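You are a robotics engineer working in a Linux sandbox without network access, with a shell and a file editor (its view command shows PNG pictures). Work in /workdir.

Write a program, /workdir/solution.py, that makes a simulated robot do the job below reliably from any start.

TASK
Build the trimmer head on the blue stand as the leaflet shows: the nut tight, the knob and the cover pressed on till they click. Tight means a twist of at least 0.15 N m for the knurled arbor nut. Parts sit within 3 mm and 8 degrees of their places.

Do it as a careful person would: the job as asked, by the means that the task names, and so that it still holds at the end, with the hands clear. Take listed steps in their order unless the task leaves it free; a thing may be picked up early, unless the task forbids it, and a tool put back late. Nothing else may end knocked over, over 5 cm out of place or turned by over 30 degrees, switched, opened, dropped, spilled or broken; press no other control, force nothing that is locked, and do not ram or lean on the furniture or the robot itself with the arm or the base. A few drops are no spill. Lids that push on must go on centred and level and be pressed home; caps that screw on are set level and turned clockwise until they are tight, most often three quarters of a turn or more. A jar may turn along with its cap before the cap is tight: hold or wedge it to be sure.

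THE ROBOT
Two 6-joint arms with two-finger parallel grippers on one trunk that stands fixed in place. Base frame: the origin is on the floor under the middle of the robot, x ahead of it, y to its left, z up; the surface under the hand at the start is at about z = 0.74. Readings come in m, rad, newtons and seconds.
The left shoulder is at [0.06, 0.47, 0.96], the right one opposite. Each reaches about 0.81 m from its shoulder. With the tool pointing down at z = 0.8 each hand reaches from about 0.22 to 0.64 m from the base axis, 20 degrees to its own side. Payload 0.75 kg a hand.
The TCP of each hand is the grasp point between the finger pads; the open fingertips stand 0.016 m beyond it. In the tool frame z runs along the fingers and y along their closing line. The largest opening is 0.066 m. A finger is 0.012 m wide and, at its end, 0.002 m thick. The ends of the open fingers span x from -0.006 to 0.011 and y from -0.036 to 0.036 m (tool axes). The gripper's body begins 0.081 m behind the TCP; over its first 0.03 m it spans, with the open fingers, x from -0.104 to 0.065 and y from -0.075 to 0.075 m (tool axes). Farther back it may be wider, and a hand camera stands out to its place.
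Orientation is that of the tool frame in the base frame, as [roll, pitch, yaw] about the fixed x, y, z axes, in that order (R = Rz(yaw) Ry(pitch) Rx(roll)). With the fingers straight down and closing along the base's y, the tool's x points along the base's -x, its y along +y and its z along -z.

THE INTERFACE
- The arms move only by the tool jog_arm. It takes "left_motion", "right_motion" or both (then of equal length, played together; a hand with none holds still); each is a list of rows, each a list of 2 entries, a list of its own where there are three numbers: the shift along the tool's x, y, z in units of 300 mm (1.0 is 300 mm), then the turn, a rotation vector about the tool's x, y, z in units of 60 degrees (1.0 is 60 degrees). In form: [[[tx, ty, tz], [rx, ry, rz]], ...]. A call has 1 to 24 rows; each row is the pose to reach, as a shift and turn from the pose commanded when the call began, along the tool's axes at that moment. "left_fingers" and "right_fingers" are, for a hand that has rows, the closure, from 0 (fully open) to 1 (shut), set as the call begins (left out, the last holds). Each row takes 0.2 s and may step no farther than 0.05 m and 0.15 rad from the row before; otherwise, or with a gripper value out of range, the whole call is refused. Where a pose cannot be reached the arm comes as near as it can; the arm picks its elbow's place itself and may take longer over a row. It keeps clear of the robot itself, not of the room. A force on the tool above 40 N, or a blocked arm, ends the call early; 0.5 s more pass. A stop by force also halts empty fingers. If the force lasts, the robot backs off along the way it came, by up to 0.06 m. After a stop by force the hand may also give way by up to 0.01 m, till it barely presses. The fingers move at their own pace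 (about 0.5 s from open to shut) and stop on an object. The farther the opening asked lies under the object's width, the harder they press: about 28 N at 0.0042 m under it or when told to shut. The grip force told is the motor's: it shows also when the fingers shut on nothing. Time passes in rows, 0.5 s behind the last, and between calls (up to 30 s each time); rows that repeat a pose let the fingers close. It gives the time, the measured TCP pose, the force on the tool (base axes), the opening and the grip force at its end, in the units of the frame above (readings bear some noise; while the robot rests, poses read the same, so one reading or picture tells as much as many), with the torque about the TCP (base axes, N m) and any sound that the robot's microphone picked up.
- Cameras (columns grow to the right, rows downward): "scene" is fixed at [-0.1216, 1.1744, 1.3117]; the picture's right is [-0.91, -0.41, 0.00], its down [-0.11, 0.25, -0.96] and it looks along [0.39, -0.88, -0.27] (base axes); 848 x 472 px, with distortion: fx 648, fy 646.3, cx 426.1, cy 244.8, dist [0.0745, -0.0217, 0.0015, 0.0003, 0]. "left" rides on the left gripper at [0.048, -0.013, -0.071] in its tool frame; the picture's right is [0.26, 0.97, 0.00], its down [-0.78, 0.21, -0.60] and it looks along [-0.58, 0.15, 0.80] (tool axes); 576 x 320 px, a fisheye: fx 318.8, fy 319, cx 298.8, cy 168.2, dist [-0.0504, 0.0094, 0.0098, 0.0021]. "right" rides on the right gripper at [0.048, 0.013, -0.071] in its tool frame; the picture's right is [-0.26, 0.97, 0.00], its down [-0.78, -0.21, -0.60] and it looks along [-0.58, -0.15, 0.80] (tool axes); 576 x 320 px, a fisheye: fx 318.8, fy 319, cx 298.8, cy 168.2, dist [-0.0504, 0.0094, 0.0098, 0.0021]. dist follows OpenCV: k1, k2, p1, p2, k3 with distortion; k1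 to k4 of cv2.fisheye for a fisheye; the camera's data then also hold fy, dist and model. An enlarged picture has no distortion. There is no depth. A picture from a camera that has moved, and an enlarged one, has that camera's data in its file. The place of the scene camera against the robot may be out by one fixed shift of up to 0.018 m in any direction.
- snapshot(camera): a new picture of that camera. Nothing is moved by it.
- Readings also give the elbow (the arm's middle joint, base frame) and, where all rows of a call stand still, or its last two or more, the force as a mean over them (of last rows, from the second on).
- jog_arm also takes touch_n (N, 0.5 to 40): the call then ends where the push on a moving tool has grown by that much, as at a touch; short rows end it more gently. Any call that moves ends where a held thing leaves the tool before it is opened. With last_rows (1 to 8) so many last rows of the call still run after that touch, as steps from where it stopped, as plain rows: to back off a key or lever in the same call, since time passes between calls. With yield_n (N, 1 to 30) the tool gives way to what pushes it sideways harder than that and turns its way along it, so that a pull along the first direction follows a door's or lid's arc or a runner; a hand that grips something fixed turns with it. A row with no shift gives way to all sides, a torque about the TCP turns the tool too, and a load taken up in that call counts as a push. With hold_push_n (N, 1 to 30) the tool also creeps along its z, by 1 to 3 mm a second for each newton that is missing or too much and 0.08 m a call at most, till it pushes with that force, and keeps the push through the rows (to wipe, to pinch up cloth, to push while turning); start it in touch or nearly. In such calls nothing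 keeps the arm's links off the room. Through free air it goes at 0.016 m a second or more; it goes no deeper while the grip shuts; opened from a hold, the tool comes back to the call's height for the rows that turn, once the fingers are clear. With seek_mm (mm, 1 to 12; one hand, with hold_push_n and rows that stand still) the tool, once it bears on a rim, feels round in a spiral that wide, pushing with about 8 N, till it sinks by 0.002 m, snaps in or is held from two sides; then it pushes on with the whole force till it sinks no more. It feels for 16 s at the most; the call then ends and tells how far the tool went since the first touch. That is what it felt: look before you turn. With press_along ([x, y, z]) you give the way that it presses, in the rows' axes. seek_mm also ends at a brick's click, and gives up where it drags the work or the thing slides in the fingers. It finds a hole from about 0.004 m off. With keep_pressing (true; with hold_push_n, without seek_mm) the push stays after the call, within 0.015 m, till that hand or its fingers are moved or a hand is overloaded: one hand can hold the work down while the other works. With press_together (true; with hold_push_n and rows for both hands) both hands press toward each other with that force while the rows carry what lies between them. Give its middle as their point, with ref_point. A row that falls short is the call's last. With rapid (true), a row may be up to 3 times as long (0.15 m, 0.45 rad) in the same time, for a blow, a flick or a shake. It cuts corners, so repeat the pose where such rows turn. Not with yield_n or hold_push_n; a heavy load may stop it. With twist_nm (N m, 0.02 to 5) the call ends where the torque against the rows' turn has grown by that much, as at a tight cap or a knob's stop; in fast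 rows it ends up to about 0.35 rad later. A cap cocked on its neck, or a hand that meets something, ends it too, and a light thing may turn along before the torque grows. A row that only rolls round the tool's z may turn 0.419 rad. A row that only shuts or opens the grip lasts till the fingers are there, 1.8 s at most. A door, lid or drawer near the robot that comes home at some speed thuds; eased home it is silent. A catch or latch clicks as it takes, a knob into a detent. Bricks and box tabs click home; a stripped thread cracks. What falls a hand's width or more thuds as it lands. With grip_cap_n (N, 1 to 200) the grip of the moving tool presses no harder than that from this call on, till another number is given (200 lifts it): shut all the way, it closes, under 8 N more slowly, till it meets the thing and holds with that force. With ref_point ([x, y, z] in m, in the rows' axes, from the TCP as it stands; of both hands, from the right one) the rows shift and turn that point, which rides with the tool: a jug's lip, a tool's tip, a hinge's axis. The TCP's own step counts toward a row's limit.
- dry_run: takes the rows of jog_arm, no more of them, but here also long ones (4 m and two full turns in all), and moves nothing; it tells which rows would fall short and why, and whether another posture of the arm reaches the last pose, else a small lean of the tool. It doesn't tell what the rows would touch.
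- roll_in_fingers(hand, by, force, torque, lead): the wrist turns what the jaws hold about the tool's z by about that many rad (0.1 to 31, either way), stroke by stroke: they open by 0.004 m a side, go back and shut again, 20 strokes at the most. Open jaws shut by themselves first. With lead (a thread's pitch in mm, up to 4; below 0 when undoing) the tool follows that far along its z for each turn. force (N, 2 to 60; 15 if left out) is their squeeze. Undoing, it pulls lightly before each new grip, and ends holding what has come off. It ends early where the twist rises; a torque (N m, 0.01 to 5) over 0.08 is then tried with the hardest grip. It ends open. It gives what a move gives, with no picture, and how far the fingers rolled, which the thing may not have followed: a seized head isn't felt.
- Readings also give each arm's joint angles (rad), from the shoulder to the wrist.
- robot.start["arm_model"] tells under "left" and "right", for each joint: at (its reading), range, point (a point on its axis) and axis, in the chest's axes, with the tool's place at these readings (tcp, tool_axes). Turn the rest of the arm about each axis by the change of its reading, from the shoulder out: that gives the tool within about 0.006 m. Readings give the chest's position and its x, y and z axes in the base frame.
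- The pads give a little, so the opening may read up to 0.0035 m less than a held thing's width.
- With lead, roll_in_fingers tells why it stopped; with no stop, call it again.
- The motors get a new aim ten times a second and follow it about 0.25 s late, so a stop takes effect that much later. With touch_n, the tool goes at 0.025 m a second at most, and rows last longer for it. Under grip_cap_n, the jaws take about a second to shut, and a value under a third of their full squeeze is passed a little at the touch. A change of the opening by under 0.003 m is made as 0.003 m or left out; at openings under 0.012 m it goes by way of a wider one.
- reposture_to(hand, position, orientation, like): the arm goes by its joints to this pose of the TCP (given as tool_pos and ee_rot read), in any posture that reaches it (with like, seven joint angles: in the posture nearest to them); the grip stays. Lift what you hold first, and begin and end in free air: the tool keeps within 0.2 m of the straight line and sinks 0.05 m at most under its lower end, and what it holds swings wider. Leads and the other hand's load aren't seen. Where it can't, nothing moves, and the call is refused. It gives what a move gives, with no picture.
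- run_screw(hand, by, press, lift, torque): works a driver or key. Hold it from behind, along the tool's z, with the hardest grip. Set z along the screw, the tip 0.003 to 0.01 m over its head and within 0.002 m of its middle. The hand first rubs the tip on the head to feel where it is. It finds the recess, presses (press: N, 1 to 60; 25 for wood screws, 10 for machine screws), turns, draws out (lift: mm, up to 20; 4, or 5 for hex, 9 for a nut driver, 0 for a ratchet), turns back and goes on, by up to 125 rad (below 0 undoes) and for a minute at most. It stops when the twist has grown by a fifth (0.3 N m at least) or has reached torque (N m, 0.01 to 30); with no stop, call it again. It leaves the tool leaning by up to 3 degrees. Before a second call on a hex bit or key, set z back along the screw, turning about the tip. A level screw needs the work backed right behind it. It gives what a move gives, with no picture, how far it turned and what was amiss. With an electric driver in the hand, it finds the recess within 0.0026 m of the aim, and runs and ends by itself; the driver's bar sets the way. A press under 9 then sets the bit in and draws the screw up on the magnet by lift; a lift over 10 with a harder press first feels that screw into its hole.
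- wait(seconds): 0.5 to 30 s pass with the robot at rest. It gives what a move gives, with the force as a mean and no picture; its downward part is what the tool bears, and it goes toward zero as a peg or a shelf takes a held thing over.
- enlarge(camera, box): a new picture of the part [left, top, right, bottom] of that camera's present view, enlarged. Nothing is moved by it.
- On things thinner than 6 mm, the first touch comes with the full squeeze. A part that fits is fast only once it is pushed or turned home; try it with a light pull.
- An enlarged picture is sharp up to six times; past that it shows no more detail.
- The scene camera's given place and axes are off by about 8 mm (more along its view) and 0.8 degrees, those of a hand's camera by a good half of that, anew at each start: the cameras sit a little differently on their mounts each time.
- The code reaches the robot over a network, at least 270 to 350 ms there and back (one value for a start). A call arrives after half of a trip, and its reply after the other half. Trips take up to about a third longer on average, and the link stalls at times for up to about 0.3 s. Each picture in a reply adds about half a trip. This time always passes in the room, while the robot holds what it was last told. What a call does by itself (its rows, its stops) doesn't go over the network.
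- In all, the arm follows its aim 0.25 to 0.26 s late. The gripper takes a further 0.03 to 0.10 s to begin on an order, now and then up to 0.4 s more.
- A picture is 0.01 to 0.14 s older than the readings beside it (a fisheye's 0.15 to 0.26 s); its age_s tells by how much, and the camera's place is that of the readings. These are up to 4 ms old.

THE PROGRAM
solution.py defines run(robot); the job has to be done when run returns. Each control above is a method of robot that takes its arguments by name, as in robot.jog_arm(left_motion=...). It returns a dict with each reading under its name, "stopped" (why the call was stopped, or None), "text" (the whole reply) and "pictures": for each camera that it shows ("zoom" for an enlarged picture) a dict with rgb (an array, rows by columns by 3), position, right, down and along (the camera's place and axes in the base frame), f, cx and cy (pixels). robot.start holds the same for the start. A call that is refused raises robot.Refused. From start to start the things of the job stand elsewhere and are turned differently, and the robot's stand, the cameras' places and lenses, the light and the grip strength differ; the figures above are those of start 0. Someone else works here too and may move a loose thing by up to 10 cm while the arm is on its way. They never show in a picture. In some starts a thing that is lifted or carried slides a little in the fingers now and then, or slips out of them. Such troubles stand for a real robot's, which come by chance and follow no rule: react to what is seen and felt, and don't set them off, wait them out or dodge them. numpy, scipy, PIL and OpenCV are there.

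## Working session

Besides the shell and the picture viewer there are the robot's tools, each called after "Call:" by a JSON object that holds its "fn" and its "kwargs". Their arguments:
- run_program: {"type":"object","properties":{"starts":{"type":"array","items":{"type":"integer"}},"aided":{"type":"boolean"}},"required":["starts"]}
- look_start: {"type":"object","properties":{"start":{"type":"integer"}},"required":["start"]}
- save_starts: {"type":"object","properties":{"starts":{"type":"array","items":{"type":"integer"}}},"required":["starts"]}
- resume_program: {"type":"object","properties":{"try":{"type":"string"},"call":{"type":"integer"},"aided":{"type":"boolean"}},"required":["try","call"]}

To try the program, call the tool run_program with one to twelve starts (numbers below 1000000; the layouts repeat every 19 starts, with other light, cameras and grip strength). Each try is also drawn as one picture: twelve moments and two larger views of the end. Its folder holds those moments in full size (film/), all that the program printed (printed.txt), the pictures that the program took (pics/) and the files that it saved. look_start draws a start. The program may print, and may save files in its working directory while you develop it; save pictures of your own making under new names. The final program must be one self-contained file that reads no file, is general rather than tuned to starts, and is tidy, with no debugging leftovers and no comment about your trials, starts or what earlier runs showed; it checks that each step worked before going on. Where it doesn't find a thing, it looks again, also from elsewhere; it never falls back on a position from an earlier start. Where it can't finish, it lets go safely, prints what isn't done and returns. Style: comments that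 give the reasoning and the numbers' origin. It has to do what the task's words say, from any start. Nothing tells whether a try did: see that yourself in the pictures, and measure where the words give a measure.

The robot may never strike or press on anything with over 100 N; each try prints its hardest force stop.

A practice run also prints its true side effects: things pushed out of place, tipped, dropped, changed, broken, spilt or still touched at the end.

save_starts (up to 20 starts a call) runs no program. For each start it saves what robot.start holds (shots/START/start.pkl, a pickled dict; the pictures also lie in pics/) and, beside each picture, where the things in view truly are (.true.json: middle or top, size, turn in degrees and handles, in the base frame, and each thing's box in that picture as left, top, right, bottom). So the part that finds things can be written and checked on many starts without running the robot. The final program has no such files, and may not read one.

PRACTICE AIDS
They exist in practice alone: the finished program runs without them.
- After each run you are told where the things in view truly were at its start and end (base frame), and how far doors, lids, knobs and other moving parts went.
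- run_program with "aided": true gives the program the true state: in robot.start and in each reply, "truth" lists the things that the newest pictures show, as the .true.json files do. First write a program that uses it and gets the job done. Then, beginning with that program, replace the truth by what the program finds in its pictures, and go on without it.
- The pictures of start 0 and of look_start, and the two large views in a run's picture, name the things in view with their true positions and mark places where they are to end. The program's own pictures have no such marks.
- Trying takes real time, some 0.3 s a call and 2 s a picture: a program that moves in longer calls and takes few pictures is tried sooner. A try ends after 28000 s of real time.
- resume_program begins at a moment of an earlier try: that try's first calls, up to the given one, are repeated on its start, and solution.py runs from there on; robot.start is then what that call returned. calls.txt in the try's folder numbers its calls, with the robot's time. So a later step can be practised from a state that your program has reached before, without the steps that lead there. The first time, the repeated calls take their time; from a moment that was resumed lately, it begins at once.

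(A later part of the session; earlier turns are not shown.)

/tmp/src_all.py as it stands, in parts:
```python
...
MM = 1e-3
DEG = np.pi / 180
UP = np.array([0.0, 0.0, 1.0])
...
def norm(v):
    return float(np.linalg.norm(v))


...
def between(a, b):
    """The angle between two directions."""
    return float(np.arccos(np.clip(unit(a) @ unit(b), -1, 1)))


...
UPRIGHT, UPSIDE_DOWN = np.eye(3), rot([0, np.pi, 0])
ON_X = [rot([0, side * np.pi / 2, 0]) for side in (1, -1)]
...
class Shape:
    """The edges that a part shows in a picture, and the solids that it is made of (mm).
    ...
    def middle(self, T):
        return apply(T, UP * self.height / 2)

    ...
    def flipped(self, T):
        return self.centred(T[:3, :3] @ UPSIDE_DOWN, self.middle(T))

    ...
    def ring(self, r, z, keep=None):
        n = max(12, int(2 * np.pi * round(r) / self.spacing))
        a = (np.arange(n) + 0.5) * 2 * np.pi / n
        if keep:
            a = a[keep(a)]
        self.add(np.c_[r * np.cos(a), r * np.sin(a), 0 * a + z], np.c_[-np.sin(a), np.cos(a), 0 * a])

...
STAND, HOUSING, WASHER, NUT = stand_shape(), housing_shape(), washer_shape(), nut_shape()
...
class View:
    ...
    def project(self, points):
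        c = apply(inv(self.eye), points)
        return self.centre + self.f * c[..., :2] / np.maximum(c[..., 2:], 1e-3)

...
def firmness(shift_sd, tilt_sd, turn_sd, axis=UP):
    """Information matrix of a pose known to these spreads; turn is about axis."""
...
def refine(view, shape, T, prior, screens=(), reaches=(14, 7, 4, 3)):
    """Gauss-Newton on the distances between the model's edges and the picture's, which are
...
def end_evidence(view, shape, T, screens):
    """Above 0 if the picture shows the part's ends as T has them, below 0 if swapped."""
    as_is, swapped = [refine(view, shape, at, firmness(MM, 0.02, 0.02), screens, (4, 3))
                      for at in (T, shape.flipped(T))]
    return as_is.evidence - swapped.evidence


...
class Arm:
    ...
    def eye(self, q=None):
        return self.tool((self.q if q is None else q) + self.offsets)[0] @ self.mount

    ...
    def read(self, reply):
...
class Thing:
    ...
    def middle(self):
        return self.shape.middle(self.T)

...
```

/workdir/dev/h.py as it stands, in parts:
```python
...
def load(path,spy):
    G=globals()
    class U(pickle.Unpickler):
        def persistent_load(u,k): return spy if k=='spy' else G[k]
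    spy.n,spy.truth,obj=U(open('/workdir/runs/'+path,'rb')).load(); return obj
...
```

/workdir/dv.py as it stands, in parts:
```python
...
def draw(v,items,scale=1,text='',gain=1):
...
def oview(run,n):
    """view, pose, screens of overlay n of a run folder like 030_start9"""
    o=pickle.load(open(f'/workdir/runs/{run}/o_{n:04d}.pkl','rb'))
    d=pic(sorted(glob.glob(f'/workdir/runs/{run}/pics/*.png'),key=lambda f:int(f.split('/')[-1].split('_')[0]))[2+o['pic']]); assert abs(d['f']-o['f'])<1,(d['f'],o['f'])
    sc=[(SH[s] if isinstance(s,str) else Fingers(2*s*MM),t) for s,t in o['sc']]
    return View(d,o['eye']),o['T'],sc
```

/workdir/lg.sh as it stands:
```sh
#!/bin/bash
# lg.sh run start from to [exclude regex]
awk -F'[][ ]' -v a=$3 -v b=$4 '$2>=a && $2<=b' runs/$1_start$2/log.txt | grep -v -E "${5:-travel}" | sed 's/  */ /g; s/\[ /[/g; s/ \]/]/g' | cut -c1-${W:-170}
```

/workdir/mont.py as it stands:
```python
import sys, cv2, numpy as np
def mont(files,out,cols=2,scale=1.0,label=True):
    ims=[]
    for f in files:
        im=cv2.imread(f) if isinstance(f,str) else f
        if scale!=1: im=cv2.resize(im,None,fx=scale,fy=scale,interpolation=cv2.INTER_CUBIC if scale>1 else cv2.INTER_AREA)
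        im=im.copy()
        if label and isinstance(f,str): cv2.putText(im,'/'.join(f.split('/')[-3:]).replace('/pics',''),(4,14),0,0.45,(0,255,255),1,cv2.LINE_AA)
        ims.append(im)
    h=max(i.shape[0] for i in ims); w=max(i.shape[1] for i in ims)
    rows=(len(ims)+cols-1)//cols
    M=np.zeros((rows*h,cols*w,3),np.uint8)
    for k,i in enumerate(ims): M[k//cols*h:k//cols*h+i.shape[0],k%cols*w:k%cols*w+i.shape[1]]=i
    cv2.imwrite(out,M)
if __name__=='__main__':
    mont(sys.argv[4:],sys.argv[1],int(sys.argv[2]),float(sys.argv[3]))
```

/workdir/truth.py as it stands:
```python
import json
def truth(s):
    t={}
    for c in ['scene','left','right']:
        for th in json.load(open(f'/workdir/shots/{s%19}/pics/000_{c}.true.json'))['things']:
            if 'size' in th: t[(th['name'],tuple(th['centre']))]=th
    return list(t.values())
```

```bash
cd /workdir && sed -n 70,120p dv.py; cat st1.py; for s in 209 210; do grep -A34 "## T9.0" runs/034_start$s/log.txt | grep -E "roll|stroke" | sed 's/  */ /g' | cut -c1-110; echo; done
```

```text
    return pose(rot(UP*t['yaw']*DEG),np.array(t['centre'])-[0,0,h*MM/2])
class _R: pass
def arms_of(start):
    r=_R(); r.start=pickle.load(open(f'/workdir/shots/{int(start)%19}/start.pkl','rb')); return {s:Arm(r,s) for s in('left','right')}
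def caldata(name):
    cal=pickle.load(open('/workdir/cal007.pkl','rb')); D=dataset(name); A={}
    for d in D:
        a=A.setdefault(d['run'],None) or arms_of(d['run'].split('start')[1]); A[d['run']]=a; a=a[d['arm']]
        a.offsets,a.mount,a.fingertips=cal[d['run'],d['arm']]; d['v'].eye=a.eye(d['q']); d['sc']=[(Fingers(d['w']),a.tips(d['q']))]
    return D
def shape_fit2(make,par,obs,free,rounds=(6,4,3,3),level=True):
    """obs: dicts v,P(pose),sc,group; views of a group share their pose to 0.5 mm"""
    par=dict(par); m=len(free); G=sorted({o['group'] for o in obs})
    for reach in rounds:
        sh=make(**par); sh2=[make(**dict(par,**{f:par[f]+1e-4})) for f in free]; N=m+6*len(obs); H=np.zeros((N,N)); b=np.zeros(N)
        H[:m,:m]+=np.eye(m)*.5
        for i,o in enumerate(obs):
            v=o['v']; f=refine(v,sh,o['P'],firmness(.001,.01,.1 if sh.fold else 1e-3,o['P'][:3,2]),o['sc'],(reach,)); T=o['P']=f.T; o['score']=f.score
            eye=apply(inv(T),v.eye[:3,3])/MM; P,D=sh.edges(eye); Pv,_=seen_edges(v,sh,T,o['sc'])
            idx=np.array([np.abs(P*MM-p).sum(1).argmin() for p in Pv]); uv,n=outline(v,T,P[idx]*MM,D[idx]); of,c=v.crossings(uv,n,reach)
            like=c*np.exp(-.5*(of/(reach/2.2))**2); k=like.argmax(1); r=np.arange(len(k)); w=like[r,k]/4; e=of[r,k]; J=[]
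            for s2 in sh2:
                P2=s2.edges(eye)[0]; J.append(((v.project(apply(T,P2[idx]*MM))-uv)*n).sum(1)/1e-4 if len(P2)==len(P) else 0*e)
            for d in np.eye(6)*1e-6: J.append(((v.project(apply(nudged(T,d),P[idx]*MM))-uv)*n).sum(1)/1e-6)
            J=np.array(J).T; I=np.r_[np.arange(m),m+6*i+np.arange(6)]; H[np.ix_(I,I)]+=J.T@(w[:,None]*J); b[I]+=J.T@(w*e)
            I=I[m:]; H[np.ix_(I,I)]+=firmness(.02,.2,.2 if sh.fold else 1e-3,T[:3,2])
            if o.get('level'): H[I[3:5],I[3:5]]+=1/.004**2; b[I[3:5]]+=np.cross(T[:3,2],UP)[:2]/.004**2
        for g in G:
            ids=[i for i,o in enumerate(obs) if o['group']==g]; C=(np.eye(len(ids))-1/len(ids))/.0005**2
            for k in range(3):
                I=m+6*np.array(ids)+k; H[np.ix_(I,I)]+=C; b[I]-=C@[obs[i]['P'][k,3] for i in ids]
        x=np.linalg.solve(H,b)
        for f,d in zip(free,x): par[f]+=d
        for i,o in enumerate(obs): o['P']=nudged(o['P'],x[m+6*i:m+6*i+6])
    print(', '.join(f'{f}={par[f]:.2f}(±{e:.2f})' for f,e in zip(free,np.sqrt(np.diag(np.linalg.inv(H))))))
    print('scores',' '.join('%.2f'%o['score'] for o in obs),'z',[round(float(np.mean([o['P'][2,3] for o in obs if o['group']==g])),4) for g in G])
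    return par
def survey_data(run):
    data,cal=pickle.load(open(run+'/data.pkl','rb')); A=arms_of(run.split('start')[1])
    for s,a in A.items(): a.offsets,a.mount,a.fingertips=cal[s]
    for d in data:
        a=A[d['side']]; p=dict(d['pic']); p['rgb']=cv2.imdecode(p['rgb'],1); d['v']=View(p,a.eye(d['q'])); d['sc']=[(Fingers(d['w']),a.tips(d['q']))]; d['arm']=a
    return data
SH={s.name:s for s in (STAND,HOUSING,WASHER,NUT,EYELET,SPRING,SPOOL,KNOB,COVER)}
def oview(run,n):
    """view, pose, screens of overlay n of a run folder like 030_start9"""
    o=pickle.load(open(f'/workdir/runs/{run}/o_{n:04d}.pkl','rb'))
    d=pic(sorted(glob.glob(f'/workdir/runs/{run}/pics/*.png'),key=lambda f:int(f.split('/')[-1].split('_')[0]))[2+o['pic']]); assert abs(d['f']-o['f'])<1,(d['f'],o['f'])
    sc=[(SH[s] if isinstance(s,str) else Fingers(2*s*MM),t) for s,t in o['sc']]
    return View(d,o['eye']),o['T'],sc
import glob,re,sys,numpy as np
for d in sorted(glob.glob('runs/03[234]_*')):
    ey=0; out=[]; zs=[]; dz=[]; prev=None; held=False
    for l in open(d+'/log.txt'):
        if 'MOUNTED eyelet' in l: ey+=1
        if '## >' in l: held=True
        m=re.search(r'^\[(\d+).*see . sta.*yaw (-?\d+)/(-?\d+)',l)
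        if m:
            e=(int(m[2])-int(m[3])+90)%180-90
            if ey<2 and abs(e)>3: out.append(f"{m[1]}{'h'*held}:{e}")
            held=False
        m=re.search(r'roll (-?[\d.]+) q \S+ \w+ \[(.*?)\]',l)
        if m:
            z=float(m[2].split()[2])
            if float(m[1])>0: dz.append(round(z-prev,1))
            prev=z
        m=re.search(r'stroke \w+ \S+ (\S+)',l)
        if m: zs.append(round(float(m[1])*1000)-786)
    print(d[5:],' '.join(out),'|',''.join(str(max(z,0)) for z in zs),dz[:4])
[255 578] roll -2.7 q -2.70 True [ 1.1 -0.3 -0.6] M [-2. -1. -8.] w 31.4
[257 585] roll 2.7 q 2.70 True [ 0.9 -0.2 -1.7] M [-15. -8. 9.] w 18.5
[259 586] stroke False -76.0 0.794
[260 591] roll -2.7 q -2.70 True [0.1 0.2 0. ] M [-7. 3. -4.] w 28.5
[262 597] roll 2.7 q 2.69 True [-0.2 0. -1.2] M [-4. 13. 12.] w 18.9
[264 599] stroke False -24.0 0.792
[265 603] roll -2.7 q -2.70 True [ 0.6 -0.5 0.4] M [ 7. 6. -5.] w 27.8
[267 609] roll 2.7 q 2.69 True [ 0.7 -0.3 -0.6] M [-15. -4. 8.] w 18.5
[269 611] stroke False 26.0 0.791
[270 615] roll -2.7 q -2.70 True [ 0.7 -0.3 0.8] M [-5. -3. -5.] w 28.5
[272 622] roll 2.7 q 2.70 True [ 0.5 -0. -0.2] M [-19. -9. 9.] w 18.5
[274 624] stroke False 79.0 0.79
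[275 628] roll -2.7 q -2.70 True [0.1 0.3 0.3] M [-4. 5. -5.] w 28.5
[277 635] roll 2.7 q 2.69 True [ 0.1 0.1 -0.7] M [-8. 13. 11.] w 18.9
[279 637] stroke False 131.0 0.788
[280 641] roll -2.7 q -2.70 True [-0.2 -0.6 0.3] M [-6. -9. -9.] w 27.8
[282 648] roll 2.7 q 2.70 True [ 0.3 -0.1 -0.5] M [-25. -4. 10.] w 18.9
[284 650] stroke False -179.0 0.787
[285 654] roll -2.7 q -2.70 True [0. 0.2 0.8] M [ 3. 11. -7.] w 27.8
[287 661] roll 2.7 q 2.69 True [ 0.1 0.2 -0.2] M [-1. 18. 22.] w 18.5
[289 662] stroke False -127.0 0.786
[290 666] roll -1.4 q -1.40 True [-1. 0.5 0.9] M [-4. -1. -7.] w 28.5

[231 529] roll -2.7 q -2.70 True [ 0.7 0.3 -0.1] M [-5. 5. -7.] w 32.0
[233 535] roll 2.7 q 2.70 True [-0.5 0.7 -0.9] M [-3. -4. 9.] w 18.3
[235 537] stroke False -115.0 0.794
[236 541] roll -2.7 q -2.70 True [ 0.3 -0.1 0.4] M [ 10. -5. -12.] w 28.5
[238 547] roll 2.7 q 2.70 True [-0.3 0.5 -0.5] M [10. 6. 7.] w 18.7
[240 549] stroke False -62.0 0.792
[241 553] roll -2.7 q -2.70 True [ 0.3 -0.4 0.8] M [ 8. -6. -11.] w 27.7
[243 559] roll 2.7 q 2.70 True [-0.4 0.2 -0.1] M [ 3. 15. 6.] w 18.7
[245 560] stroke False -12.0 0.791
[246 565] roll -2.7 q -2.70 True [-0. 1. 1.] M [ 5. 5. -11.] w 28.9
[248 570] roll 2.7 q 2.70 True [-0.4 0.5 0.3] M [ 5. -1. 7.] w 18.3
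[250 572] stroke False 40.0 0.79
[251 576] roll -2.7 q -2.70 True [0.6 0.7 1.1] M [-3. 11. -6.] w 28.5
[253 582] roll 2.7 q 2.70 True [-0.4 0.9 0.2] M [-10. 17. 7.] w 18.7
[255 584] stroke False 94.0 0.789
[256 588] roll -2.7 q -2.70 True [0.5 0.8 1.5] M [-9. 2. -4.] w 28.5
[258 594] roll 2.7 q 2.70 True [-0.4 1.2 0.4] M [ 9. 2. 12.] w 18.7
[260 595] stroke False 145.0 0.787
[261 600] roll -2.7 q -2.70 True [-0.2 -0.7 1.7] M [ 3. -3. -7.] w 27.7
[263 605] roll 2.7 q 2.70 True [-0.3 -0.6 1. ] M [-6. 19. 17.] w 18.3
[265 607] stroke False -167.0 0.786
[266 610] roll -1.4 q -1.39 True [ 0.4 -0.6 0.1] M [ 7. -3. -11.] w 28.5
```

```bash
cd /workdir && W=200 ./lg.sh 034 217 270 400 "travel|anchor|roll|lower|grip" | head -40; ls runs/034_start217 | grep -v "^o_"; cat shots/0/pics/*left*.true.json | head -c 1500
```

```text
[284 654] held nut0.54/129 nut0.54/128 d [0.9 0.2 0.5 -0.8 0.5 0.3] w 18.5 err [3. 2.3 -1.4] tilt 2/179 yaw 0/-116
[284 654] ## >21
[286 658] see r sta0.63/340 sta0.65/339 sta0.43/437 sta0.65/350 d [1. 1.9 0.9 0.4 0. 1.7] err [4.4 3.7 0.2] tilt 0/0 yaw 87/-96 
[288 662] held nut0.53/128 nut0.54/129 d [0. 0. -0. 0. 0. -0.] w 18.5 err [3.1 1.6 -0.1] tilt 0/180 yaw 7/-109
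[299 698] ## !299 nut stops 4 mm above its s!
[300 698] held nut0.52/125 nut0.53/129 d [0.1 -0. -0. -0.1 0.9 0.] w 18.5 err [2.7 2.3 -0.5] tilt 0/180 yaw 8/-108
[300 698] ## _22
[302 703] held nut0.50/125 nut0.50/129 d [0. -0. -0. 0. 0.1 -0.] w 18.5 err [3. 0.7 -0.8] tilt 0/179 yaw 28/-89
[321 753] see l nut0.63/152 nut0.65/151 nut0.43/155 d [-0.6 0.4 1.5 -0.8 1.1 0.] err [2.3 0.9 1.2] tilt 0/180 yaw 28/-89 
[321 753] ## nut:r10
[327 772] see r nut0.61/157 nut0.62/154 nut0.32/149 d [-0. -0.4 -1.4 -0.1 0. 0.] err [2.3 0.5 -0.3] tilt 0/180 yaw 28/-89 
[343 807] held nut0.63/128 nut0.63/128 d [0.1 0.1 0.2 -0.5 0.5 0.1] w 18.7 err [2. 1.3 -0.2] tilt 1/179 yaw 27/-89
[343 807] ## >11
[345 810] see r sta0.72/345 sta0.71/348 d [-0.8 -1.9 -1.1 -0.2 0.1 -0.4] err [3.7 1.9 -0.9] tilt 0/0 yaw 86/-96 
[347 814] held nut0.62/131 nut0.62/130 d [-0. -0. 0.1 -0.1 -0. 0.] w 18.7 err [2.8 1.9 0.2] tilt 0/180 yaw 19/-97
[357 834] see r sta0.71/688 sta0.71/688 d [-0.1 0. 0. -0. 0. -0.6] err [3.6 1.9 -0.9] tilt 0/0 yaw 86/-96 
[358 834] see r nut0.68/143 d [-0.9 -0.3 1.5 0.1 -0.2 0.] err [2.7 1.7 0.8] tilt 0/180 yaw 18/-98 
[358 834] ## T9.0
[360 839] see r sta0.74/409 sta0.74/409 d [0.6 0.9 0.7 0.1 -0.1 0.1] err [4.1 2.7 -0.2] tilt 0/0 yaw 86/-96 
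[375 874] stroke False -49.0 0.794
[380 887] stroke False -1.0 0.792
[385 900] stroke False 54.0 0.791
[390 913] stroke False 100.0 0.79
[395 927] stroke False 149.0 0.788
[400 940] stroke False -156.0 0.787
calls.txt
film
film.png
log.txt
pics
printed.txt
solution.py
{"time_s": 0.0, "things": [{"name": "arbor stand", "centre": [0.446, 0.033, 0.766], "size": [0.132, 0.129, 0.052], "yaw": -2.0, "tilt": 0, "foot_top_z": [0.74, 0.791], "box": [55, -14, 170, 107]}, {"name": "head housing", "centre": [0.525, 0.275, 0.77], "size": [0.095, 0.096, 0.042], "yaw": -133.0, "tilt": 0, "foot_top_z": [0.749, 0.791], "box": [248, 116, 335, 205]}, {"name": "line eyelet", "centre": [0.324, 0.24, 0.745], "size": [0.01, 0.018, 0.02], "yaw": 158.0, "tilt": 90, "foot_top_z": [0.74, 0.75], "box": [294, -39, 322, -12]}, {"name": "line eyelet", "centre": [0.327, 0.016, 0.75], "size": [0.01, 0.018, 0.02], "yaw": -173.0, "tilt": 0, "foot_top_z": [0.74, 0.76], "box": [86, -57, 118, -34]}, {"name": "clamp washer", "centre": [0.43, 0.35, 0.758], "size": [0.032, 0.032, 0.003], "yaw": -114.0, "tilt": 0, "foot_top_z": [0.757, 0.76], "box": [367, 85, 396, 114]}, {"name": "bump spring", "centre": [0.346, -0.144, 0.763], "size": [0.027, 0.027, 0.028], "yaw": 82.0, "tilt": 0, "foot_top_z": [0.749, 0.777], "box": [-22, -49, 24, 1]}, {"name": "wound line spool", "centre": [0.445, -0.172, 0.774], "size": [0.076, 0.076, 0.05], "yaw": 46.0, "tilt": 0, "foot_top_z": [0.749, 0.799], "box": [-35, 4, 29, 86]}, {"name": "knurled arbor nut", "centre": [0.449, 0.172, 0.757], "size": [0.02, 0.02, 0.016], "yaw": -102.0, "tilt": 0, "foot_top_z": [0.749, 0.765], "box": [202, 65, 225, 89]}, {"name": "bump knob", "centre": [0.287, -0.103, 0.757], "size": [0.04, 0.04, 0.022], "yaw": -65.0, "ti
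```

```bash
cd /workdir && cat > t30.py <<'E'
from dv import *
import re
def nut2():
    s = Shape("nut", "brass", 0.9, rests=(UPRIGHT, UPSIDE_DOWN, *ON_X))
    for r, z in (9.87, 16), (10.16, 1.05), (5.26, 16), (5.26, 1.05), (6.3,0),(9.2,0):
        s.ring(r, z)
    s.walls = [(10.16, 1, 15)]
    s.tubes = [(5.26, 10.16, 1, 15), (5.26, 9.87, 1, 16), (6.3, 9.2, 0, 16)]
    return s
N=nut2()
for d in sorted(glob.glob('runs/03[1234]_*')):
    out=[]
    for f in sorted(glob.glob(d+'/o_*.pkl')):
        o=pickle.load(open(f,'rb'))
        if o['name']!='nut': continue
        n=int(f[-8:-4])
        try: v,T,sc=oview(d[5:],n)
        except Exception as e: continue
        sc=[s for s in sc if s[0] is not NUT]
        f0=refine(v,NUT,T,firmness(MM,.02,.02),sc,(4,3))
        if f0.score<.4: continue
        f1=refine(v,N,T,firmness(MM,.02,.02),sc,(4,3))
        out.append(f'{n}:t{between(T[:3,2],UP)/DEG:.0f},{f0.score:.2f}>{f1.score:.2f},{end_evidence(v,N,T,sc):.0f}')
    print(d[5:],' '.join(out))
E
python3 t30.py | cut -c1-420
```

```text
031_start0 61:t0,0.86>0.85,50
031_start1 57:t0,0.82>0.79,52 73:t0,0.85>0.83,64 75:t0,0.77>0.77,84 88:t0,0.82>0.80,71 90:t0,0.83>0.80,67 313:t0,0.84>0.81,63 315:t0,0.73>0.73,51 329:t0,0.84>0.82,74 333:t0,0.87>0.84,82 344:t0,0.83>0.83,50 408:t0,0.79>0.79,49
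031_start11 63:t66,0.58>0.60,16 65:t71,0.52>0.53,11 69:t0,0.87>0.85,60 156:t0,0.87>0.84,65 158:t1,0.80>0.78,75 172:t1,0.71>0.69,87 176:t0,0.70>0.67,68 188:t0,0.83>0.81,61 259:t0,0.79>0.79,53
031_start12 68:t64,0.45>0.41,13 70:t0,0.82>0.78,47
031_start13 57:t0,0.85>0.83,55 181:t0,0.86>0.83,68 183:t0,0.82>0.81,78 195:t1,0.82>0.79,75 199:t0,0.79>0.73,82 213:t0,0.85>0.85,58 279:t0,0.79>0.79,54
031_start17 65:t69,0.44>0.38,20 69:t0,0.85>0.83,62
031_start3 69:t0,0.83>0.82,61 183:t0,0.84>0.82,61 185:t0,0.77>0.75,71 204:t1,0.74>0.73,66 208:t0,0.73>0.70,66 221:t0,0.80>0.77,58 293:t0,0.79>0.79,56
031_start4 65:t62,0.45>0.36,2 67:t0,0.85>0.83,64 219:t0,0.84>0.82,68 221:t0,0.81>0.81,82 236:t0,0.80>0.78,75 240:t0,0.77>0.73,72 252:t0,0.78>0.78,53 320:t0,0.78>0.78,46
031_start5 67:t94,0.48>0.44,-2 69:t0,0.78>0.76,63
031_start7 63:t0,0.84>0.81,49 82:t0,0.85>0.83,60 84:t0,0.81>0.81,76 103:t0,0.85>0.84,41 108:t0,0.79>0.76,46 110:t0,0.79>0.77,71 123:t1,0.77>0.71,74 125:t0,0.82>0.79,83 253:t0,0.82>0.81,61 255:t0,0.76>0.72,72 269:t1,0.75>0.72,68 273:t0,0.72>0.69,68 286:t0,0.80>0.80,59 357:t0,0.79>0.79,48
031_start8 69:t89,0.55>0.40,14 71:t0,0.85>0.82,53 222:t0,0.86>0.83,63 224:t0,0.81>0.77,77 237:t1,0.75>0.73,65 241:t0,0.72>0.70,66 257:t0,0.84>0.82,65 331:t0,0.76>0.76,50
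031_start9 59:t76,0.49>0.43,4 61:t75,0.45>0.44,4 68:t0,0.82>0.80,51 195:t0,0.81>0.80,56 200:t0,0.80>0.80,65 212:t1,0.79>0.79,74 217:t1,0.74>0.74,66 229:t0,0.75>0.75,48 300:t0,0.74>0.74,47
032_start0 86:t0,0.86>0.85,63 190:t0,0.87>0.85,62 192:t0,0.84>0.82,75 206:t1,0.80>0.75,72 210:t0,0.83>0.79,84 224:t0,0.82>0.82,57 290:t0,0.81>0.81,52
032_start1 77:t0,0.84>0.82,57 79:t0,0.82>0.80,60 81:t0,0.77>0.77,63 95:t1,0.81>0.79,62 97:t0,0.83>0.81,62 214:t0,0.83>0.81,58 216:t0,0.74>0.72,60 230:t0,0.77>0.75,78 234:t0,0.80>0.76,83 245:t0,0.84>0.84,56 312:t0,0.79>0.79,49
032_start12 77:t0,0.81>0.80,49 194:t0,0.82>0.81,56 196:t0,0.83>0.83,81 208:t0,0.79>0.78,80 212:t0,0.80>0.79,76 223:t0,0.78>0.78,51 292:t0,0.78>0.78,50
032_start14 91:t0,0.82>0.79,59
032_start16 85:t0,0.81>0.79,50 226:t0,0.80>0.77,54 228:t0,0.78>0.78,79 241:t0,0.78>0.76,73 245:t0,0.77>0.74,78 258:t0,0.73>0.73,51 326:t0,0.74>0.74,49
032_start17 87:t0,0.86>0.83,63 213:t0,0.83>0.81,65 218:t1,0.79>0.76,76 229:t1,0.75>0.75,69 233:t1,0.74>0.71,69 246:t0,0.81>0.81,53 314:t0,0.77>0.77,48
032_start2 92:t0,0.83>0.78,53 240:t0,0.82>0.79,59 245:t0,0.82>0.77,84 265:t1,0.76>0.73,69 269:t0,0.74>0.71,73 282:t0,0.78>0.78,57 350:t0,0.81>0.81,57
032_start3 77:t0,0.84>0.82,62 188:t0,0.82>0.81,61 190:t0,0.79>0.76,78 204:t1,0.72>0.70,62 208:t0,0.74>0.71,71 219:t0,0.83>0.81,67 289:t0,0.78>0.78,52
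032_start5 81:t0,0.80>0.77,62 220:t0,0.81>0.79,67 222:t0,0.73>0.71,71 236:t0,0.83>0.79,77 240:t0,0.78>0.75,78 251:t0,0.81>0.81,58 314:t0,0.80>0.80,53
032_start6 78:t0,0.83>0.79,50 198:t0,0.83>0.81,51 203:t0,0.78>0.73,65 221:t0,0.73>0.69,57 225:t0,0.74>0.70,64 238:t0,0.82>0.82,54 307:t0,0.77>0.77,50
032_start7 78:t0,0.85>0.82,55 80:t0,0.83>0.82,63 85:t0,0.76>0.75,65 96:t1,0.84>0.80,81 98:t0,0.81>0.75,72 214:t0,0.84>0.82,63 216:t0,0.80>0.78,74 231:t2,0.80>0.78,73 235:t0,0.82>0.78,79 247:t0,0.79>0.79,49 313:t0,0.78>0.78,55
032_start8 74:t0,0.85>0.84,52 184:t0,0.86>0.84,62 186:t0,0.81>0.78,76 200:t1,0.75>0.73,63 204:t0,0.75>0.73,75 216:t0,0.82>0.80,67 287:t0,0.74>0.74,41
033_start194 80:t0,0.81>0.79,55 222:t0,0.80>0.78,63 224:t0,0.78>0.76,74 238:t1,0.78>0.73,72 242:t0,0.73>0.70,76 253:t1,0.73>0.70,74 257:t0,0.72>0.70,75 271:t0,0.79>0.79,43 339:t0,0.76>0.76,47
033_start199 87:t0,0.84>0.82,64 203:t0,0.84>0.82,69 208:t0,0.82>0.82,66 220:t1,0.84>0.84,66 225:t0,0.79>0.79,65 236:t0,0.77>0.77,50 305:t1,0.75>0.75,47
033_start200 75:t0,0.84>0.82,49 149:t0,0.84>0.82,59 151:t0,0.80>0.80,70 167:t0,0.80>0.78,66 171:t0,0.82>0.80,75 182:t0,0.84>0.84,53 245:t0,0.80>0.80,43
033_start201 88:t0,0.86>0.85,58 183:t0,0.85>0.83,60 185:t0,0.81>0.78,78 199:t1,0.72>0.70,93 203:t1,0.69>0.67,70 216:t0,0.82>0.82,54 297:t0,0.78>0.78,53
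033_start202 77:t0,0.77>0.74,33 191:t0,0.73>0.70,34 193:t0,0.76>0.76,72 206:t1,0.76>0.74,63 210:t0,0.79>0.77,82 221:t0,0.74>0.74,50 291:t0,0.74>0.74,46
033_start203 77:t0,0.84>0.83,51 185:t0,0.85>0.84,62 187:t0,0.80>0.75,66 201:t1,0.80>0.76,71 205:t0,0.79>0.77,81 216:t0,0.83>0.83,56 286:t0,0.77>0.77,48
033_start204 84:t0,0.80>0.78,56 339:t0,0.80>0.79,59 341:t0,0.80>0.78,78 356:t1,0.75>0.72,62 360:t1,0.75>0.72,62 362:t0,0.76>0.71,63 374:t0,0.81>0.81,55 441:t0,0.81>0.81,53
033_start205 78:t0,0.83>0.81,47 153:t0,0.83>0.82,59 155:t0,0.77>0.77,82 169:t1,0.82>0.79,71 173:t0,0.83>0.79,76 185:t0,0.82>0.82,52 254:t0,0.75>0.75,52
033_start208 74:t0,0.85>0.83,58 146:t0,0.86>0.83,68 148:t0,0.80>0.77,75 161:t1,0.82>0.78,73 165:t0,0.80>0.75,80 177:t0,0.84>0.84,57 247:t0,0.77>0.77,51
033_start219 75:t0,0.86>0.84,55 150:t0,0.84>0.82,57 152:t0,0.83>0.83,72 165:t0,0.81>0.78,74 169:t0,0.85>0.82,76 182:t0,0.80>0.80,58 252:t0,0.80>0.80,54
033_start223 81:t0,0.80>0.78,54 253:t0,0.81>0.79,57 255:t0,0.81>0.77,73 269:t1,0.75>0.71,67 273:t0,0.77>0.71,80 285:t0,0.74>0.74,45 349:t0,0.74>0.74,49
033_start227 74:t0,0.85>0.80,60 150:t0,0.84>0.82,65 152:t0,0.83>0.81,76 166:t1,0.79>0.74,74 170:t0,0.79>0.75,83 182:t0,0.82>0.82,56 254:t0,0.78>0.78,54
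034_start209 75:t0,0.83>0.80,47 211:t0,0.84>0.82,59 213:t0,0.80>0.80,75 226:t0,0.82>0.81,82 230:t0,0.82>0.81,72 241:t0,0.78>0.78,51 311:t0,0.75>0.75,44
034_start210 77:t0,0.83>0.81,49 183:t0,0.84>0.83,55 185:t0,0.80>0.76,70 199:t1,0.76>0.71,72 203:t1,0.75>0.72,78 216:t0,0.83>0.83,51 287:t0,0.76>0.76,46
034_start211 86:t0,0.83>0.81,53 261:t0,0.84>0.81,59 266:t0,0.75>0.72,74 281:t1,0.75>0.73,95 285:t1,0.67>0.65,65 298:t0,0.75>0.75,56 361:t0,0.75>0.75,47
034_start212 77:t0,0.83>0.81,59 179:t0,0.84>0.81,60 181:t0,0.83>0.79,81 195:t1,0.78>0.75,75 199:t0,0.75>0.73,80 211:t0,0.83>0.80,65 278:t0,0.79>0.79,57
034_start214 78:t0,0.84>0.81,63 233:t0,0.83>0.81,64 235:t0,0.77>0.75,77 249:t1,0.79>0.75,82 253:t1,0.79>0.74,83 255:t0,0.78>0.74,79 266:t0,0.85>0.85,59 334:t0,0.80>0.80,51
034_start215 93:t0,0.84>0.84,63 176:t0,0.85>0.83,63 181:t0,0.76>0.73,70 191:t1,0.71>0.69,56 195:t0,0.69>0.68,58 206:t0,0.76>0.76,54 271:t0,0.74>0.74,50
034_start216 78:t0,0.78>0.77,49 80:t0,0.80>0.78,58 85:t0,0.79>0.77,71 99:t1,0.80>0.78,73 101:t0,0.78>0.75,75 218:t0,0.83>0.80,61 220:t0,0.81>0.78,77 234:t1,0.80>0.77,69 238:t0,0.80>0.75,82 249:t0,0.80>0.80,53 315:t0,0.74>0.74,43
034_start217 82:t0,0.82>0.79,57 196:t0,0.81>0.79,56 198:t0,0.78>0.75,77 213:t1,0.74>0.71,69 217:t0,0.72>0.68,71 230:t0,0.79>0.77,52 267:t1,0.57>0.53,-20 269:t1,0.61>0.58,-0 284:t2,0.54>0.52,0 288:t0,0.55>0.53,-0 300:t0,0.54>0.52,1 302:t0,0.51>0.49,-5 321:t0,0.66>0.64,-6 327:t0,0.62>0.61,-2 343:t1,0.63>0.61,5 347:t0,0.61>0.57,5 358:t0,0.68>0.68,-3 427:t0,0.67>0.67,-4
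034_start225 86:t0,0.86>0.83,56 194:t0,0.83>0.81,62 196:t0,0.83>0.83,79 210:t0,0.84>0.82,83 214:t0,0.81>0.80,79 224:t0,0.80>0.80,55 292:t0,0.77>0.77,52
034_start226 77:t0,0.85>0.82,59 183:t0,0.81>0.80,63 187:t0,0.80>0.76,79 198:t1,0.71>0.70,55 202:t0,0.71>0.68,62 214:t0,0.80>0.80,60 281:t0,0.77>0.77,49
034_start242 80:t0,0.83>0.81,54 243:t0,0.84>0.83,61 245:t0,0.81>0.76,72 259:t1,0.75>0.72,63 263:t0,0.79>0.77,77 277:t0,0.80>0.80,52 347:t0,0.77>0.77,52
034_start261 78:t0,0.78>0.77,42 214:t0,0.80>0.78,60 216:t0,0.77>0.76,75 229:t1,0.80>0.75,73 233:t0,0.74>0.70,65 245:t0,0.76>0.76,51 313:t0,0.75>0.75,47
```

```bash
cd /workdir && cat > t31.py <<'E'
from dv import *
def make(ra=6.3,rb=9.2,rc=10.16,zc=1.05,zd=1.05,rd=5.26,re=10.16,ze=15.):
    s = Shape("nut", "brass", 0.9, rests=(UPRIGHT, UPSIDE_DOWN, *ON_X))
    for r, z in (re, ze), (rc, zc), (5.26, 16), (rd, zd), (ra,0),(rb,0):
        s.ring(r, z)
    s.walls = [(10.16, 1, 15)]
    s.tubes = [(5.26, 10.16, max(zc,zd), 15), (5.26, 9.87, max(zc,zd), 16), (ra, rb, 0, 16)]
    return s
obs=[];ims=[]
for n in (267,269,284,288,321,327,343,358):
    v,T,sc=oview('034_start217',n); sc=[s for s in sc if s[0] is not NUT]
    obs.append([v,NUT.flipped(T),sc])
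def crop(v,T,im):
    c=v.project(NUT.middle(T)); r=int(v.f*0.016/norm(v.eye[:3,3]-T[:3,3])); s=im.shape[0]/v.size
    return cv2.resize(cv2.getRectSubPix(im,(int(2*r*s),)*2,tuple(c*s)),(400,400),interpolation=cv2.INTER_CUBIC)
sh=make()
for v,T,sc in obs[::2]:
    f=refine(v,sh,T,firmness(MM,.02,1e-3),sc,(4,3))
    ims.append(np.vstack([crop(v,T,draw(v,[],2)),crop(v,T,draw(v,[(sh,f.T,sc)],2))]))
cv2.imwrite('m.png',np.hstack(ims))
E
python3 t31.py
```

```text
(no output)
```

View /workdir/m.png

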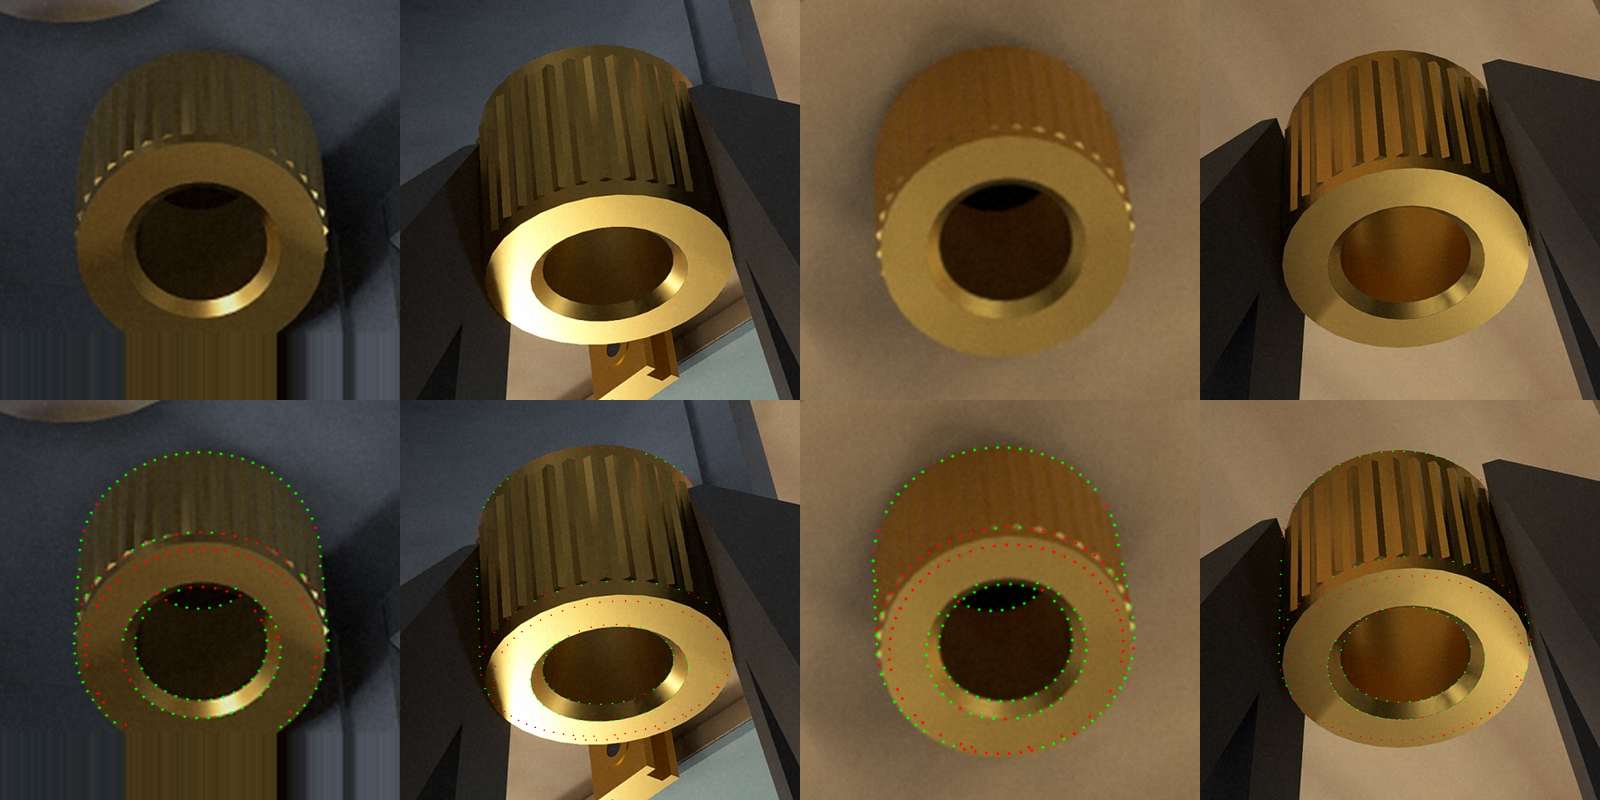

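```bash
cd /workdir && python3 - <<'E'
s=open('t30.py').read()
s=s.replace("(9.87, 16), (10.16, 1.05), (5.26, 16), (5.26, 1.05), (6.3,0),(9.2,0)","(9.87, 16), (9.87, 0), (5.26, 16), (5.26, 1.05), (6.3,0)")
s=s.replace("[(5.26, 10.16, 1, 15), (5.26, 9.87, 1, 16), (6.3, 9.2, 0, 16)]","[(5.26, 10.16, 1, 15), (5.26, 9.87, 1, 16), (6.3, 9.87, 0, 16)]")
s=s.replace("runs/03[1234]_*","runs/034_*")
s=s.replace("{end_evidence(v,N,T,sc):.0f}')","{end_evidence(v,N,T,sc):.0f},d{(f1.T-f0.T)[2,3]*1e3:.1f},{between(f1.T[:3,2],f0.T[:3,2])/DEG:.1f}')")
open('t30.py','w').write(s)
E
python3 t30.py | cut -c1-620
```

```text
034_start209 75:t0,0.83>0.83,42,d-0.3,0.2 211:t0,0.84>0.83,39,d-0.2,0.2 213:t0,0.80>0.82,45,d0.1,0.1 226:t0,0.82>0.84,48,d-0.1,0.1 230:t0,0.82>0.84,44,d-0.0,0.1 241:t0,0.78>0.82,33,d-0.1,0.1 311:t0,0.75>0.79,26,d-0.0,0.1
034_start210 77:t0,0.83>0.82,37,d-0.3,0.3 183:t0,0.84>0.84,40,d-0.3,0.3 185:t0,0.80>0.85,44,d-0.3,0.4 199:t1,0.76>0.82,37,d-0.4,0.7 203:t1,0.75>0.81,37,d-0.4,0.7 216:t0,0.83>0.87,35,d-0.1,0.1 287:t0,0.76>0.76,29,d0.0,0.2
034_start211 86:t0,0.83>0.86,46,d-0.2,0.2 261:t0,0.84>0.85,44,d-0.3,0.3 266:t0,0.75>0.83,31,d-0.5,0.7 281:t1,0.75>0.66,31,d-0.2,0.2 285:t1,0.67>0.72,28,d-0.4,0.6 298:t0,0.75>0.76,33,d-0.1,0.2 361:t0,0.75>0.77,26,d-0.0,0.1
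034_start212 77:t0,0.83>0.84,39,d-0.2,0.2 179:t0,0.84>0.84,35,d-0.2,0.2 181:t0,0.83>0.89,42,d-0.5,0.7 195:t1,0.78>0.87,35,d-0.5,0.7 199:t0,0.75>0.84,42,d-0.4,0.6 211:t0,0.83>0.88,35,d-0.3,0.4 278:t0,0.79>0.81,34,d-0.1,0.2
034_start214 78:t0,0.84>0.80,36,d-0.2,0.2 233:t0,0.83>0.82,36,d-0.2,0.2 235:t0,0.77>0.76,44,d-0.0,0.2 249:t1,0.79>0.82,33,d-0.4,0.7 253:t1,0.79>0.82,37,d-0.4,0.7 255:t0,0.78>0.84,37,d-0.3,0.6 266:t0,0.85>0.89,39,d-0.1,0.1 334:t0,0.80>0.82,31,d-0.0,0.1
034_start215 93:t0,0.84>0.86,39,d-0.2,0.2 176:t0,0.85>0.84,40,d-0.2,0.2 181:t0,0.76>0.89,38,d-0.3,0.3 191:t1,0.71>0.84,34,d-0.3,0.4 195:t0,0.69>0.83,38,d-0.3,0.4 206:t0,0.76>0.79,34,d-0.2,0.2 271:t0,0.74>0.75,31,d-0.0,0.2
034_start216 78:t0,0.78>0.80,31,d-0.3,0.2 80:t0,0.80>0.80,29,d-0.2,0.3 85:t0,0.79>0.82,45,d-0.2,0.2 99:t1,0.80>0.83,34,d-0.4,0.7 101:t0,0.78>0.82,38,d-0.4,0.7 218:t0,0.83>0.83,42,d-0.2,0.2 220:t0,0.81>0.85,44,d-0.2,0.3 234:t1,0.80>0.80,37,d-0.4,0.7 238:t0,0.80>0.84,33,d-0.3,0.6 249:t0,0.80>0.78,30,d-0.1,0.2 315:t0,0.74>0.75,30,d-0.0,0.1
034_start217 82:t0,0.82>0.82,40,d-0.3,0.2 196:t0,0.81>0.82,41,d-0.3,0.2 198:t0,0.78>0.84,37,d-0.4,0.6 213:t1,0.74>0.80,34,d-0.6,0.9 217:t0,0.72>0.79,37,d-0.6,0.8 230:t0,0.79>0.84,30,d-0.4,0.5 267:t1,0.57>0.59,-39,d0.0,0.7 269:t1,0.61>0.66,-37,d-0.5,0.7 284:t2,0.54>0.67,-32,d-0.3,0.4 288:t0,0.55>0.68,-31,d-0.3,0.4 300:t0,0.54>0.65,-33,d-0.2,0.4 302:t0,0.51>0.63,-32,d-0.3,0.4 321:t0,0.66>0.67,-36,d-0.3,0.4 327:t0,0.62>0.64,-49,d-0.2,0.4 343:t1,0.63>0.68,-36,d-0.4,0.7 347:t0,0.61>0.67,-35,d-0.3,0.6 358:t0,0.68>0.69,-33,d-0.0,0.1 427:t0,0.67>0.66,-36,d0.0,0.1
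034_start225 86:t0,0.86>0.85,40,d-0.2,0.2 194:t0,0.83>0.86,43,d-0.2,0.2 196:t0,0.83>0.87,51,d0.0,0.1 210:t0,0.84>0.84,44,d-0.2,0.4 214:t0,0.81>0.81,41,d-0.2,0.4 224:t0,0.80>0.83,40,d-0.1,0.2 292:t0,0.77>0.79,31,d-0.1,0.2
034_start226 77:t0,0.85>0.86,35,d-0.2,0.2 183:t0,0.81>0.84,39,d-0.3,0.2 187:t0,0.80>0.87,42,d-0.5,0.6 198:t1,0.71>0.83,33,d-0.5,0.7 202:t0,0.71>0.82,33,d-0.5,0.7 214:t0,0.80>0.82,39,d-0.0,0.1 281:t0,0.77>0.77,28,d-0.0,0.1
034_start242 80:t0,0.83>0.85,39,d-0.2,0.2 243:t0,0.84>0.85,43,d-0.2,0.2 245:t0,0.81>0.84,46,d-0.3,0.3 259:t1,0.75>0.83,37,d-0.5,0.7 263:t0,0.79>0.86,41,d-0.4,0.6 277:t0,0.80>0.82,32,d-0.1,0.2 347:t0,0.77>0.81,42,d-0.1,0.3
034_start261 78:t0,0.78>0.81,39,d-0.2,0.1 214:t0,0.80>0.79,37,d-0.2,0.2 216:t0,0.77>0.81,49,d-0.2,0.3 229:t1,0.80>0.84,42,d-0.4,0.7 233:t0,0.74>0.79,37,d-0.3,0.6 245:t0,0.76>0.77,34,d-0.1,0.1 313:t0,0.75>0.78,38,d0.1,0.0
```

```bash
cd /workdir && for s in 209 210 211 212 242 261; do grep -o "ends [0-9]*" runs/034_start$s/log.txt | cut -c6- | tr '\n' ' '; echo; done; cat mock.py; cat t17.py
```

```text
30 40 47 69 5 8 22 54 107 37 72 120 
20 38 67 93 119 34 66 120 
32 60 97 41 66 111 
38 77 129 27 61 127 143 154 
35 73 122 38 76 114 
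35 73 116 41 76 116 
import dv,sys,pickle,time,traceback
G=dv.load_src(); globals().update({k:v for k,v in G.items() if not k.startswith('__')})
from truth import truth
np.set_printoptions(precision=3,suppress=True,linewidth=200)
class Mock:
    class Refused(Exception): pass
    def __init__(s,n):
        s.start=pickle.load(open(f'shots/{n%19}/start.pkl','rb')); s.A={k:Arm(s,k) for k in('left','right')}; s.t=0; s.calls=0; s.w={'left':OPEN,'right':OPEN}; s.closew=.02
    def reply(s,stop=None):
        r=dict(text='',stopped=stop); s.calls+=1
        for k,a in s.A.items():
            T=a.tool(a.q)[0]; r.update({k+'_tool_pos':T[:3,3],k+'_ee_rot':Rotation.from_matrix(T[:3,:3]).as_euler('xyz'),k+'_joint angles':np.insert(a.q,2,0),k+'_contact_force':[0,0,0],k+'_moment':[0,0,0],k+'_gripper_width':s.w[k]})
        return r
    def to(s,a,T):
        q,st=a.solve(T[None]); q=q[0]
        if st[0]>.6055 or (q<a.limits[:,0]).any() or (q>a.limits[:,1]).any(): print('UNREACH',q,st)
        a.aim=q; m,h=a.dead_band(q); a.q=np.clip(a.q,q-m-h,q-m+h)
    def reposture_to(s,hand,position,orientation,like):
        s.to(s.A[hand],pose(Rotation.from_euler('xyz',orientation).as_matrix(),position)); return s.reply()
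    def jog_arm(s,**k):
        side='left' if 'left_motion' in k else 'right'; a=s.A[side]; B=P=a.tool(a.aim)[0]; f=3 if k.get('rapid') else 1
        assert 1<=len(k[side+'_motion'])<=24
        for t,r in k[side+'_motion']:
            T=B@pose(rot(np.array(r)*np.pi/3),np.array(t)*.3); d=gap(P,T); P=T
            if norm(d[:3])>.05*f or norm(d[3:])>.15*f: print('ROW',d)
            q0=a.aim; s.to(a,T); s.t+=.2
            if np.abs(a.aim-q0)[:5].max()>.35: print('JUMP',q0,a.aim)
        s.t+=.9
        if side+'_fingers' in k: c=k[side+'_fingers']; s.w[side]=OPEN*(1-c) if c<1 else s.closew
        if 'twist_nm' in k and len(k[side+'_motion'])<8: a.aim=a.q.copy(); return s.reply('torque grew')
        return s.reply()
class J(Job):
    def get_bearings(s):
        free=[s.head]+s.loose
        for t in truth(s.n):
            n=t['name'].split()[-1]; c=np.array(t['centre'])
            if n=='board': s.boards.append((slab('board',222,182,9),shift(c[0],c[1],TABLE)@spin(t['yaw']*DEG)))
            for th in free:
                if th.shape.name==n and th.T is None:
                    R=rot(UP*t['yaw']*DEG)@((ON_Y if n=='eyelet' and np.ptp(t['foot_top_z'])>.015 else ON_X)[s.n>18] if t['tilt']>60 else np.eye(3))
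                    if t['tilt']>60: R=pickle.load(open('lying.pkl','rb'))[s.n%19]
                    z=t['foot_top_z'][0]; z=TABLE if z<.7415 and not 3<t['tilt']<60 else .757 if n=='washer' else BOARD_TOP
                    s.note(th,th.shape.centred(R,np.r_[c[:2],z+th.shape.drop(R)])); break
        s.outline=np.vstack([s.outline]+[apply(T,sh.skin[::41]) for sh,T in s.boards])
    def survey(s): pass
    def see(s,*a): pass
    def see_held(s,*a): pass
    def see_member(s,*a): pass
    def d(s,arm,T): q,st,_=arm.postures(T[None]); return f'{arm.side[0]}{between(-T[:3,2],UP)/DEG:.0f}°{st[0]*100:.0f}'
    def insert(s,arm,place): print('>'+s.d(arm,place@inv(arm.hold))[1:],end=''); Job.insert(s,arm,place)
    def set_down(s,arm,place):
        print('_'+s.d(arm,place@inv(arm.hold))[1:],end=''); p=arm.load; Job.set_down(s,arm,place); p.T=place
    def tighten(s,nut,loose): s.arms[0].robot.closew=.019; Job.tighten(s,nut,loose); nut.fast=True
    def shove(s,arm,T,o,h,way): print(f' [shove {s.d(arm,T)} {way[:2]}]',end=''); Job.shove(s,arm,T,o,h,way)
_pick=Plan.pick
def pick(p,*x):
    arm,grasp,T=r=_pick(p,*x); print(f' {p.shape.name[:3]}:{J.d(0,arm,T)}'+('n' if grasp.opening-grasp.width<.01 else '')+({.018:'F',.02:'E'}.get(round(grasp.width,4),'')),end=''); arm.robot.closew=grasp.width-.001; return r
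Plan.pick=pick
def press(a): a.clicks+=1
Arm.press=press
def tinit(s,m): Exception.__init__(s,m); print(f' !{m[:40]}!',end='')
Trouble.__init__=tinit
if __name__=='__main__':
  for n in map(int,sys.argv[1:]):
    r=Mock(n); j=J(r); j.n=n; t=time.time(); print(n,end=':')
    try: j.build(); j.park()
    except Trouble as e: pass
    print(f'  T={r.t:.0f} calls={r.calls} cpu={time.time()-t:.0f}',flush=True)
import mock,pickle,sys
from mock import *
def setup(n):
    r=Mock(n); j=J(r); j.n=n; j.get_bearings(); return j
if __name__=='__main__':
    j=setup(14); T=pickle.load(open('runs/032_start14/o_0135.pkl','rb'))
    import glob
    for f in sorted(glob.glob('runs/032_start14/o_013*.pkl')):
        o=pickle.load(open(f,'rb')); print(f,o['name']); 
        if o['name']=='housing': T=o['T']
    print(T)
    part=j.loose[0]; part.T=T; j.head.T=shift(-.082,.059)@j.head.T
    p=Plan(j.arms,HOUSING,j.terrain(part),j.seats(HOUSING))
    here=handling_costs(j.arms,j.terrain(part),T[None],p.grasps)[0]
    p.add_spots(True)
    oh=p.once_held()
    for i,g in enumerate(p.grasps):
        P=T@g.G; q,st,ok=j.arms[0].postures(P[None])
        if st[0]<.6: print(i,'ang %.0f'%(heading(g.G[:3,3])/DEG),'lean part %.0f world %.0f roll %.2f'%(between(-g.G[:3,2],UP)/DEG,between(-P[:3,2],UP)/DEG,P[2,1]),'st %.3f'%st[0],q[0],here[i],oh[i])
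```

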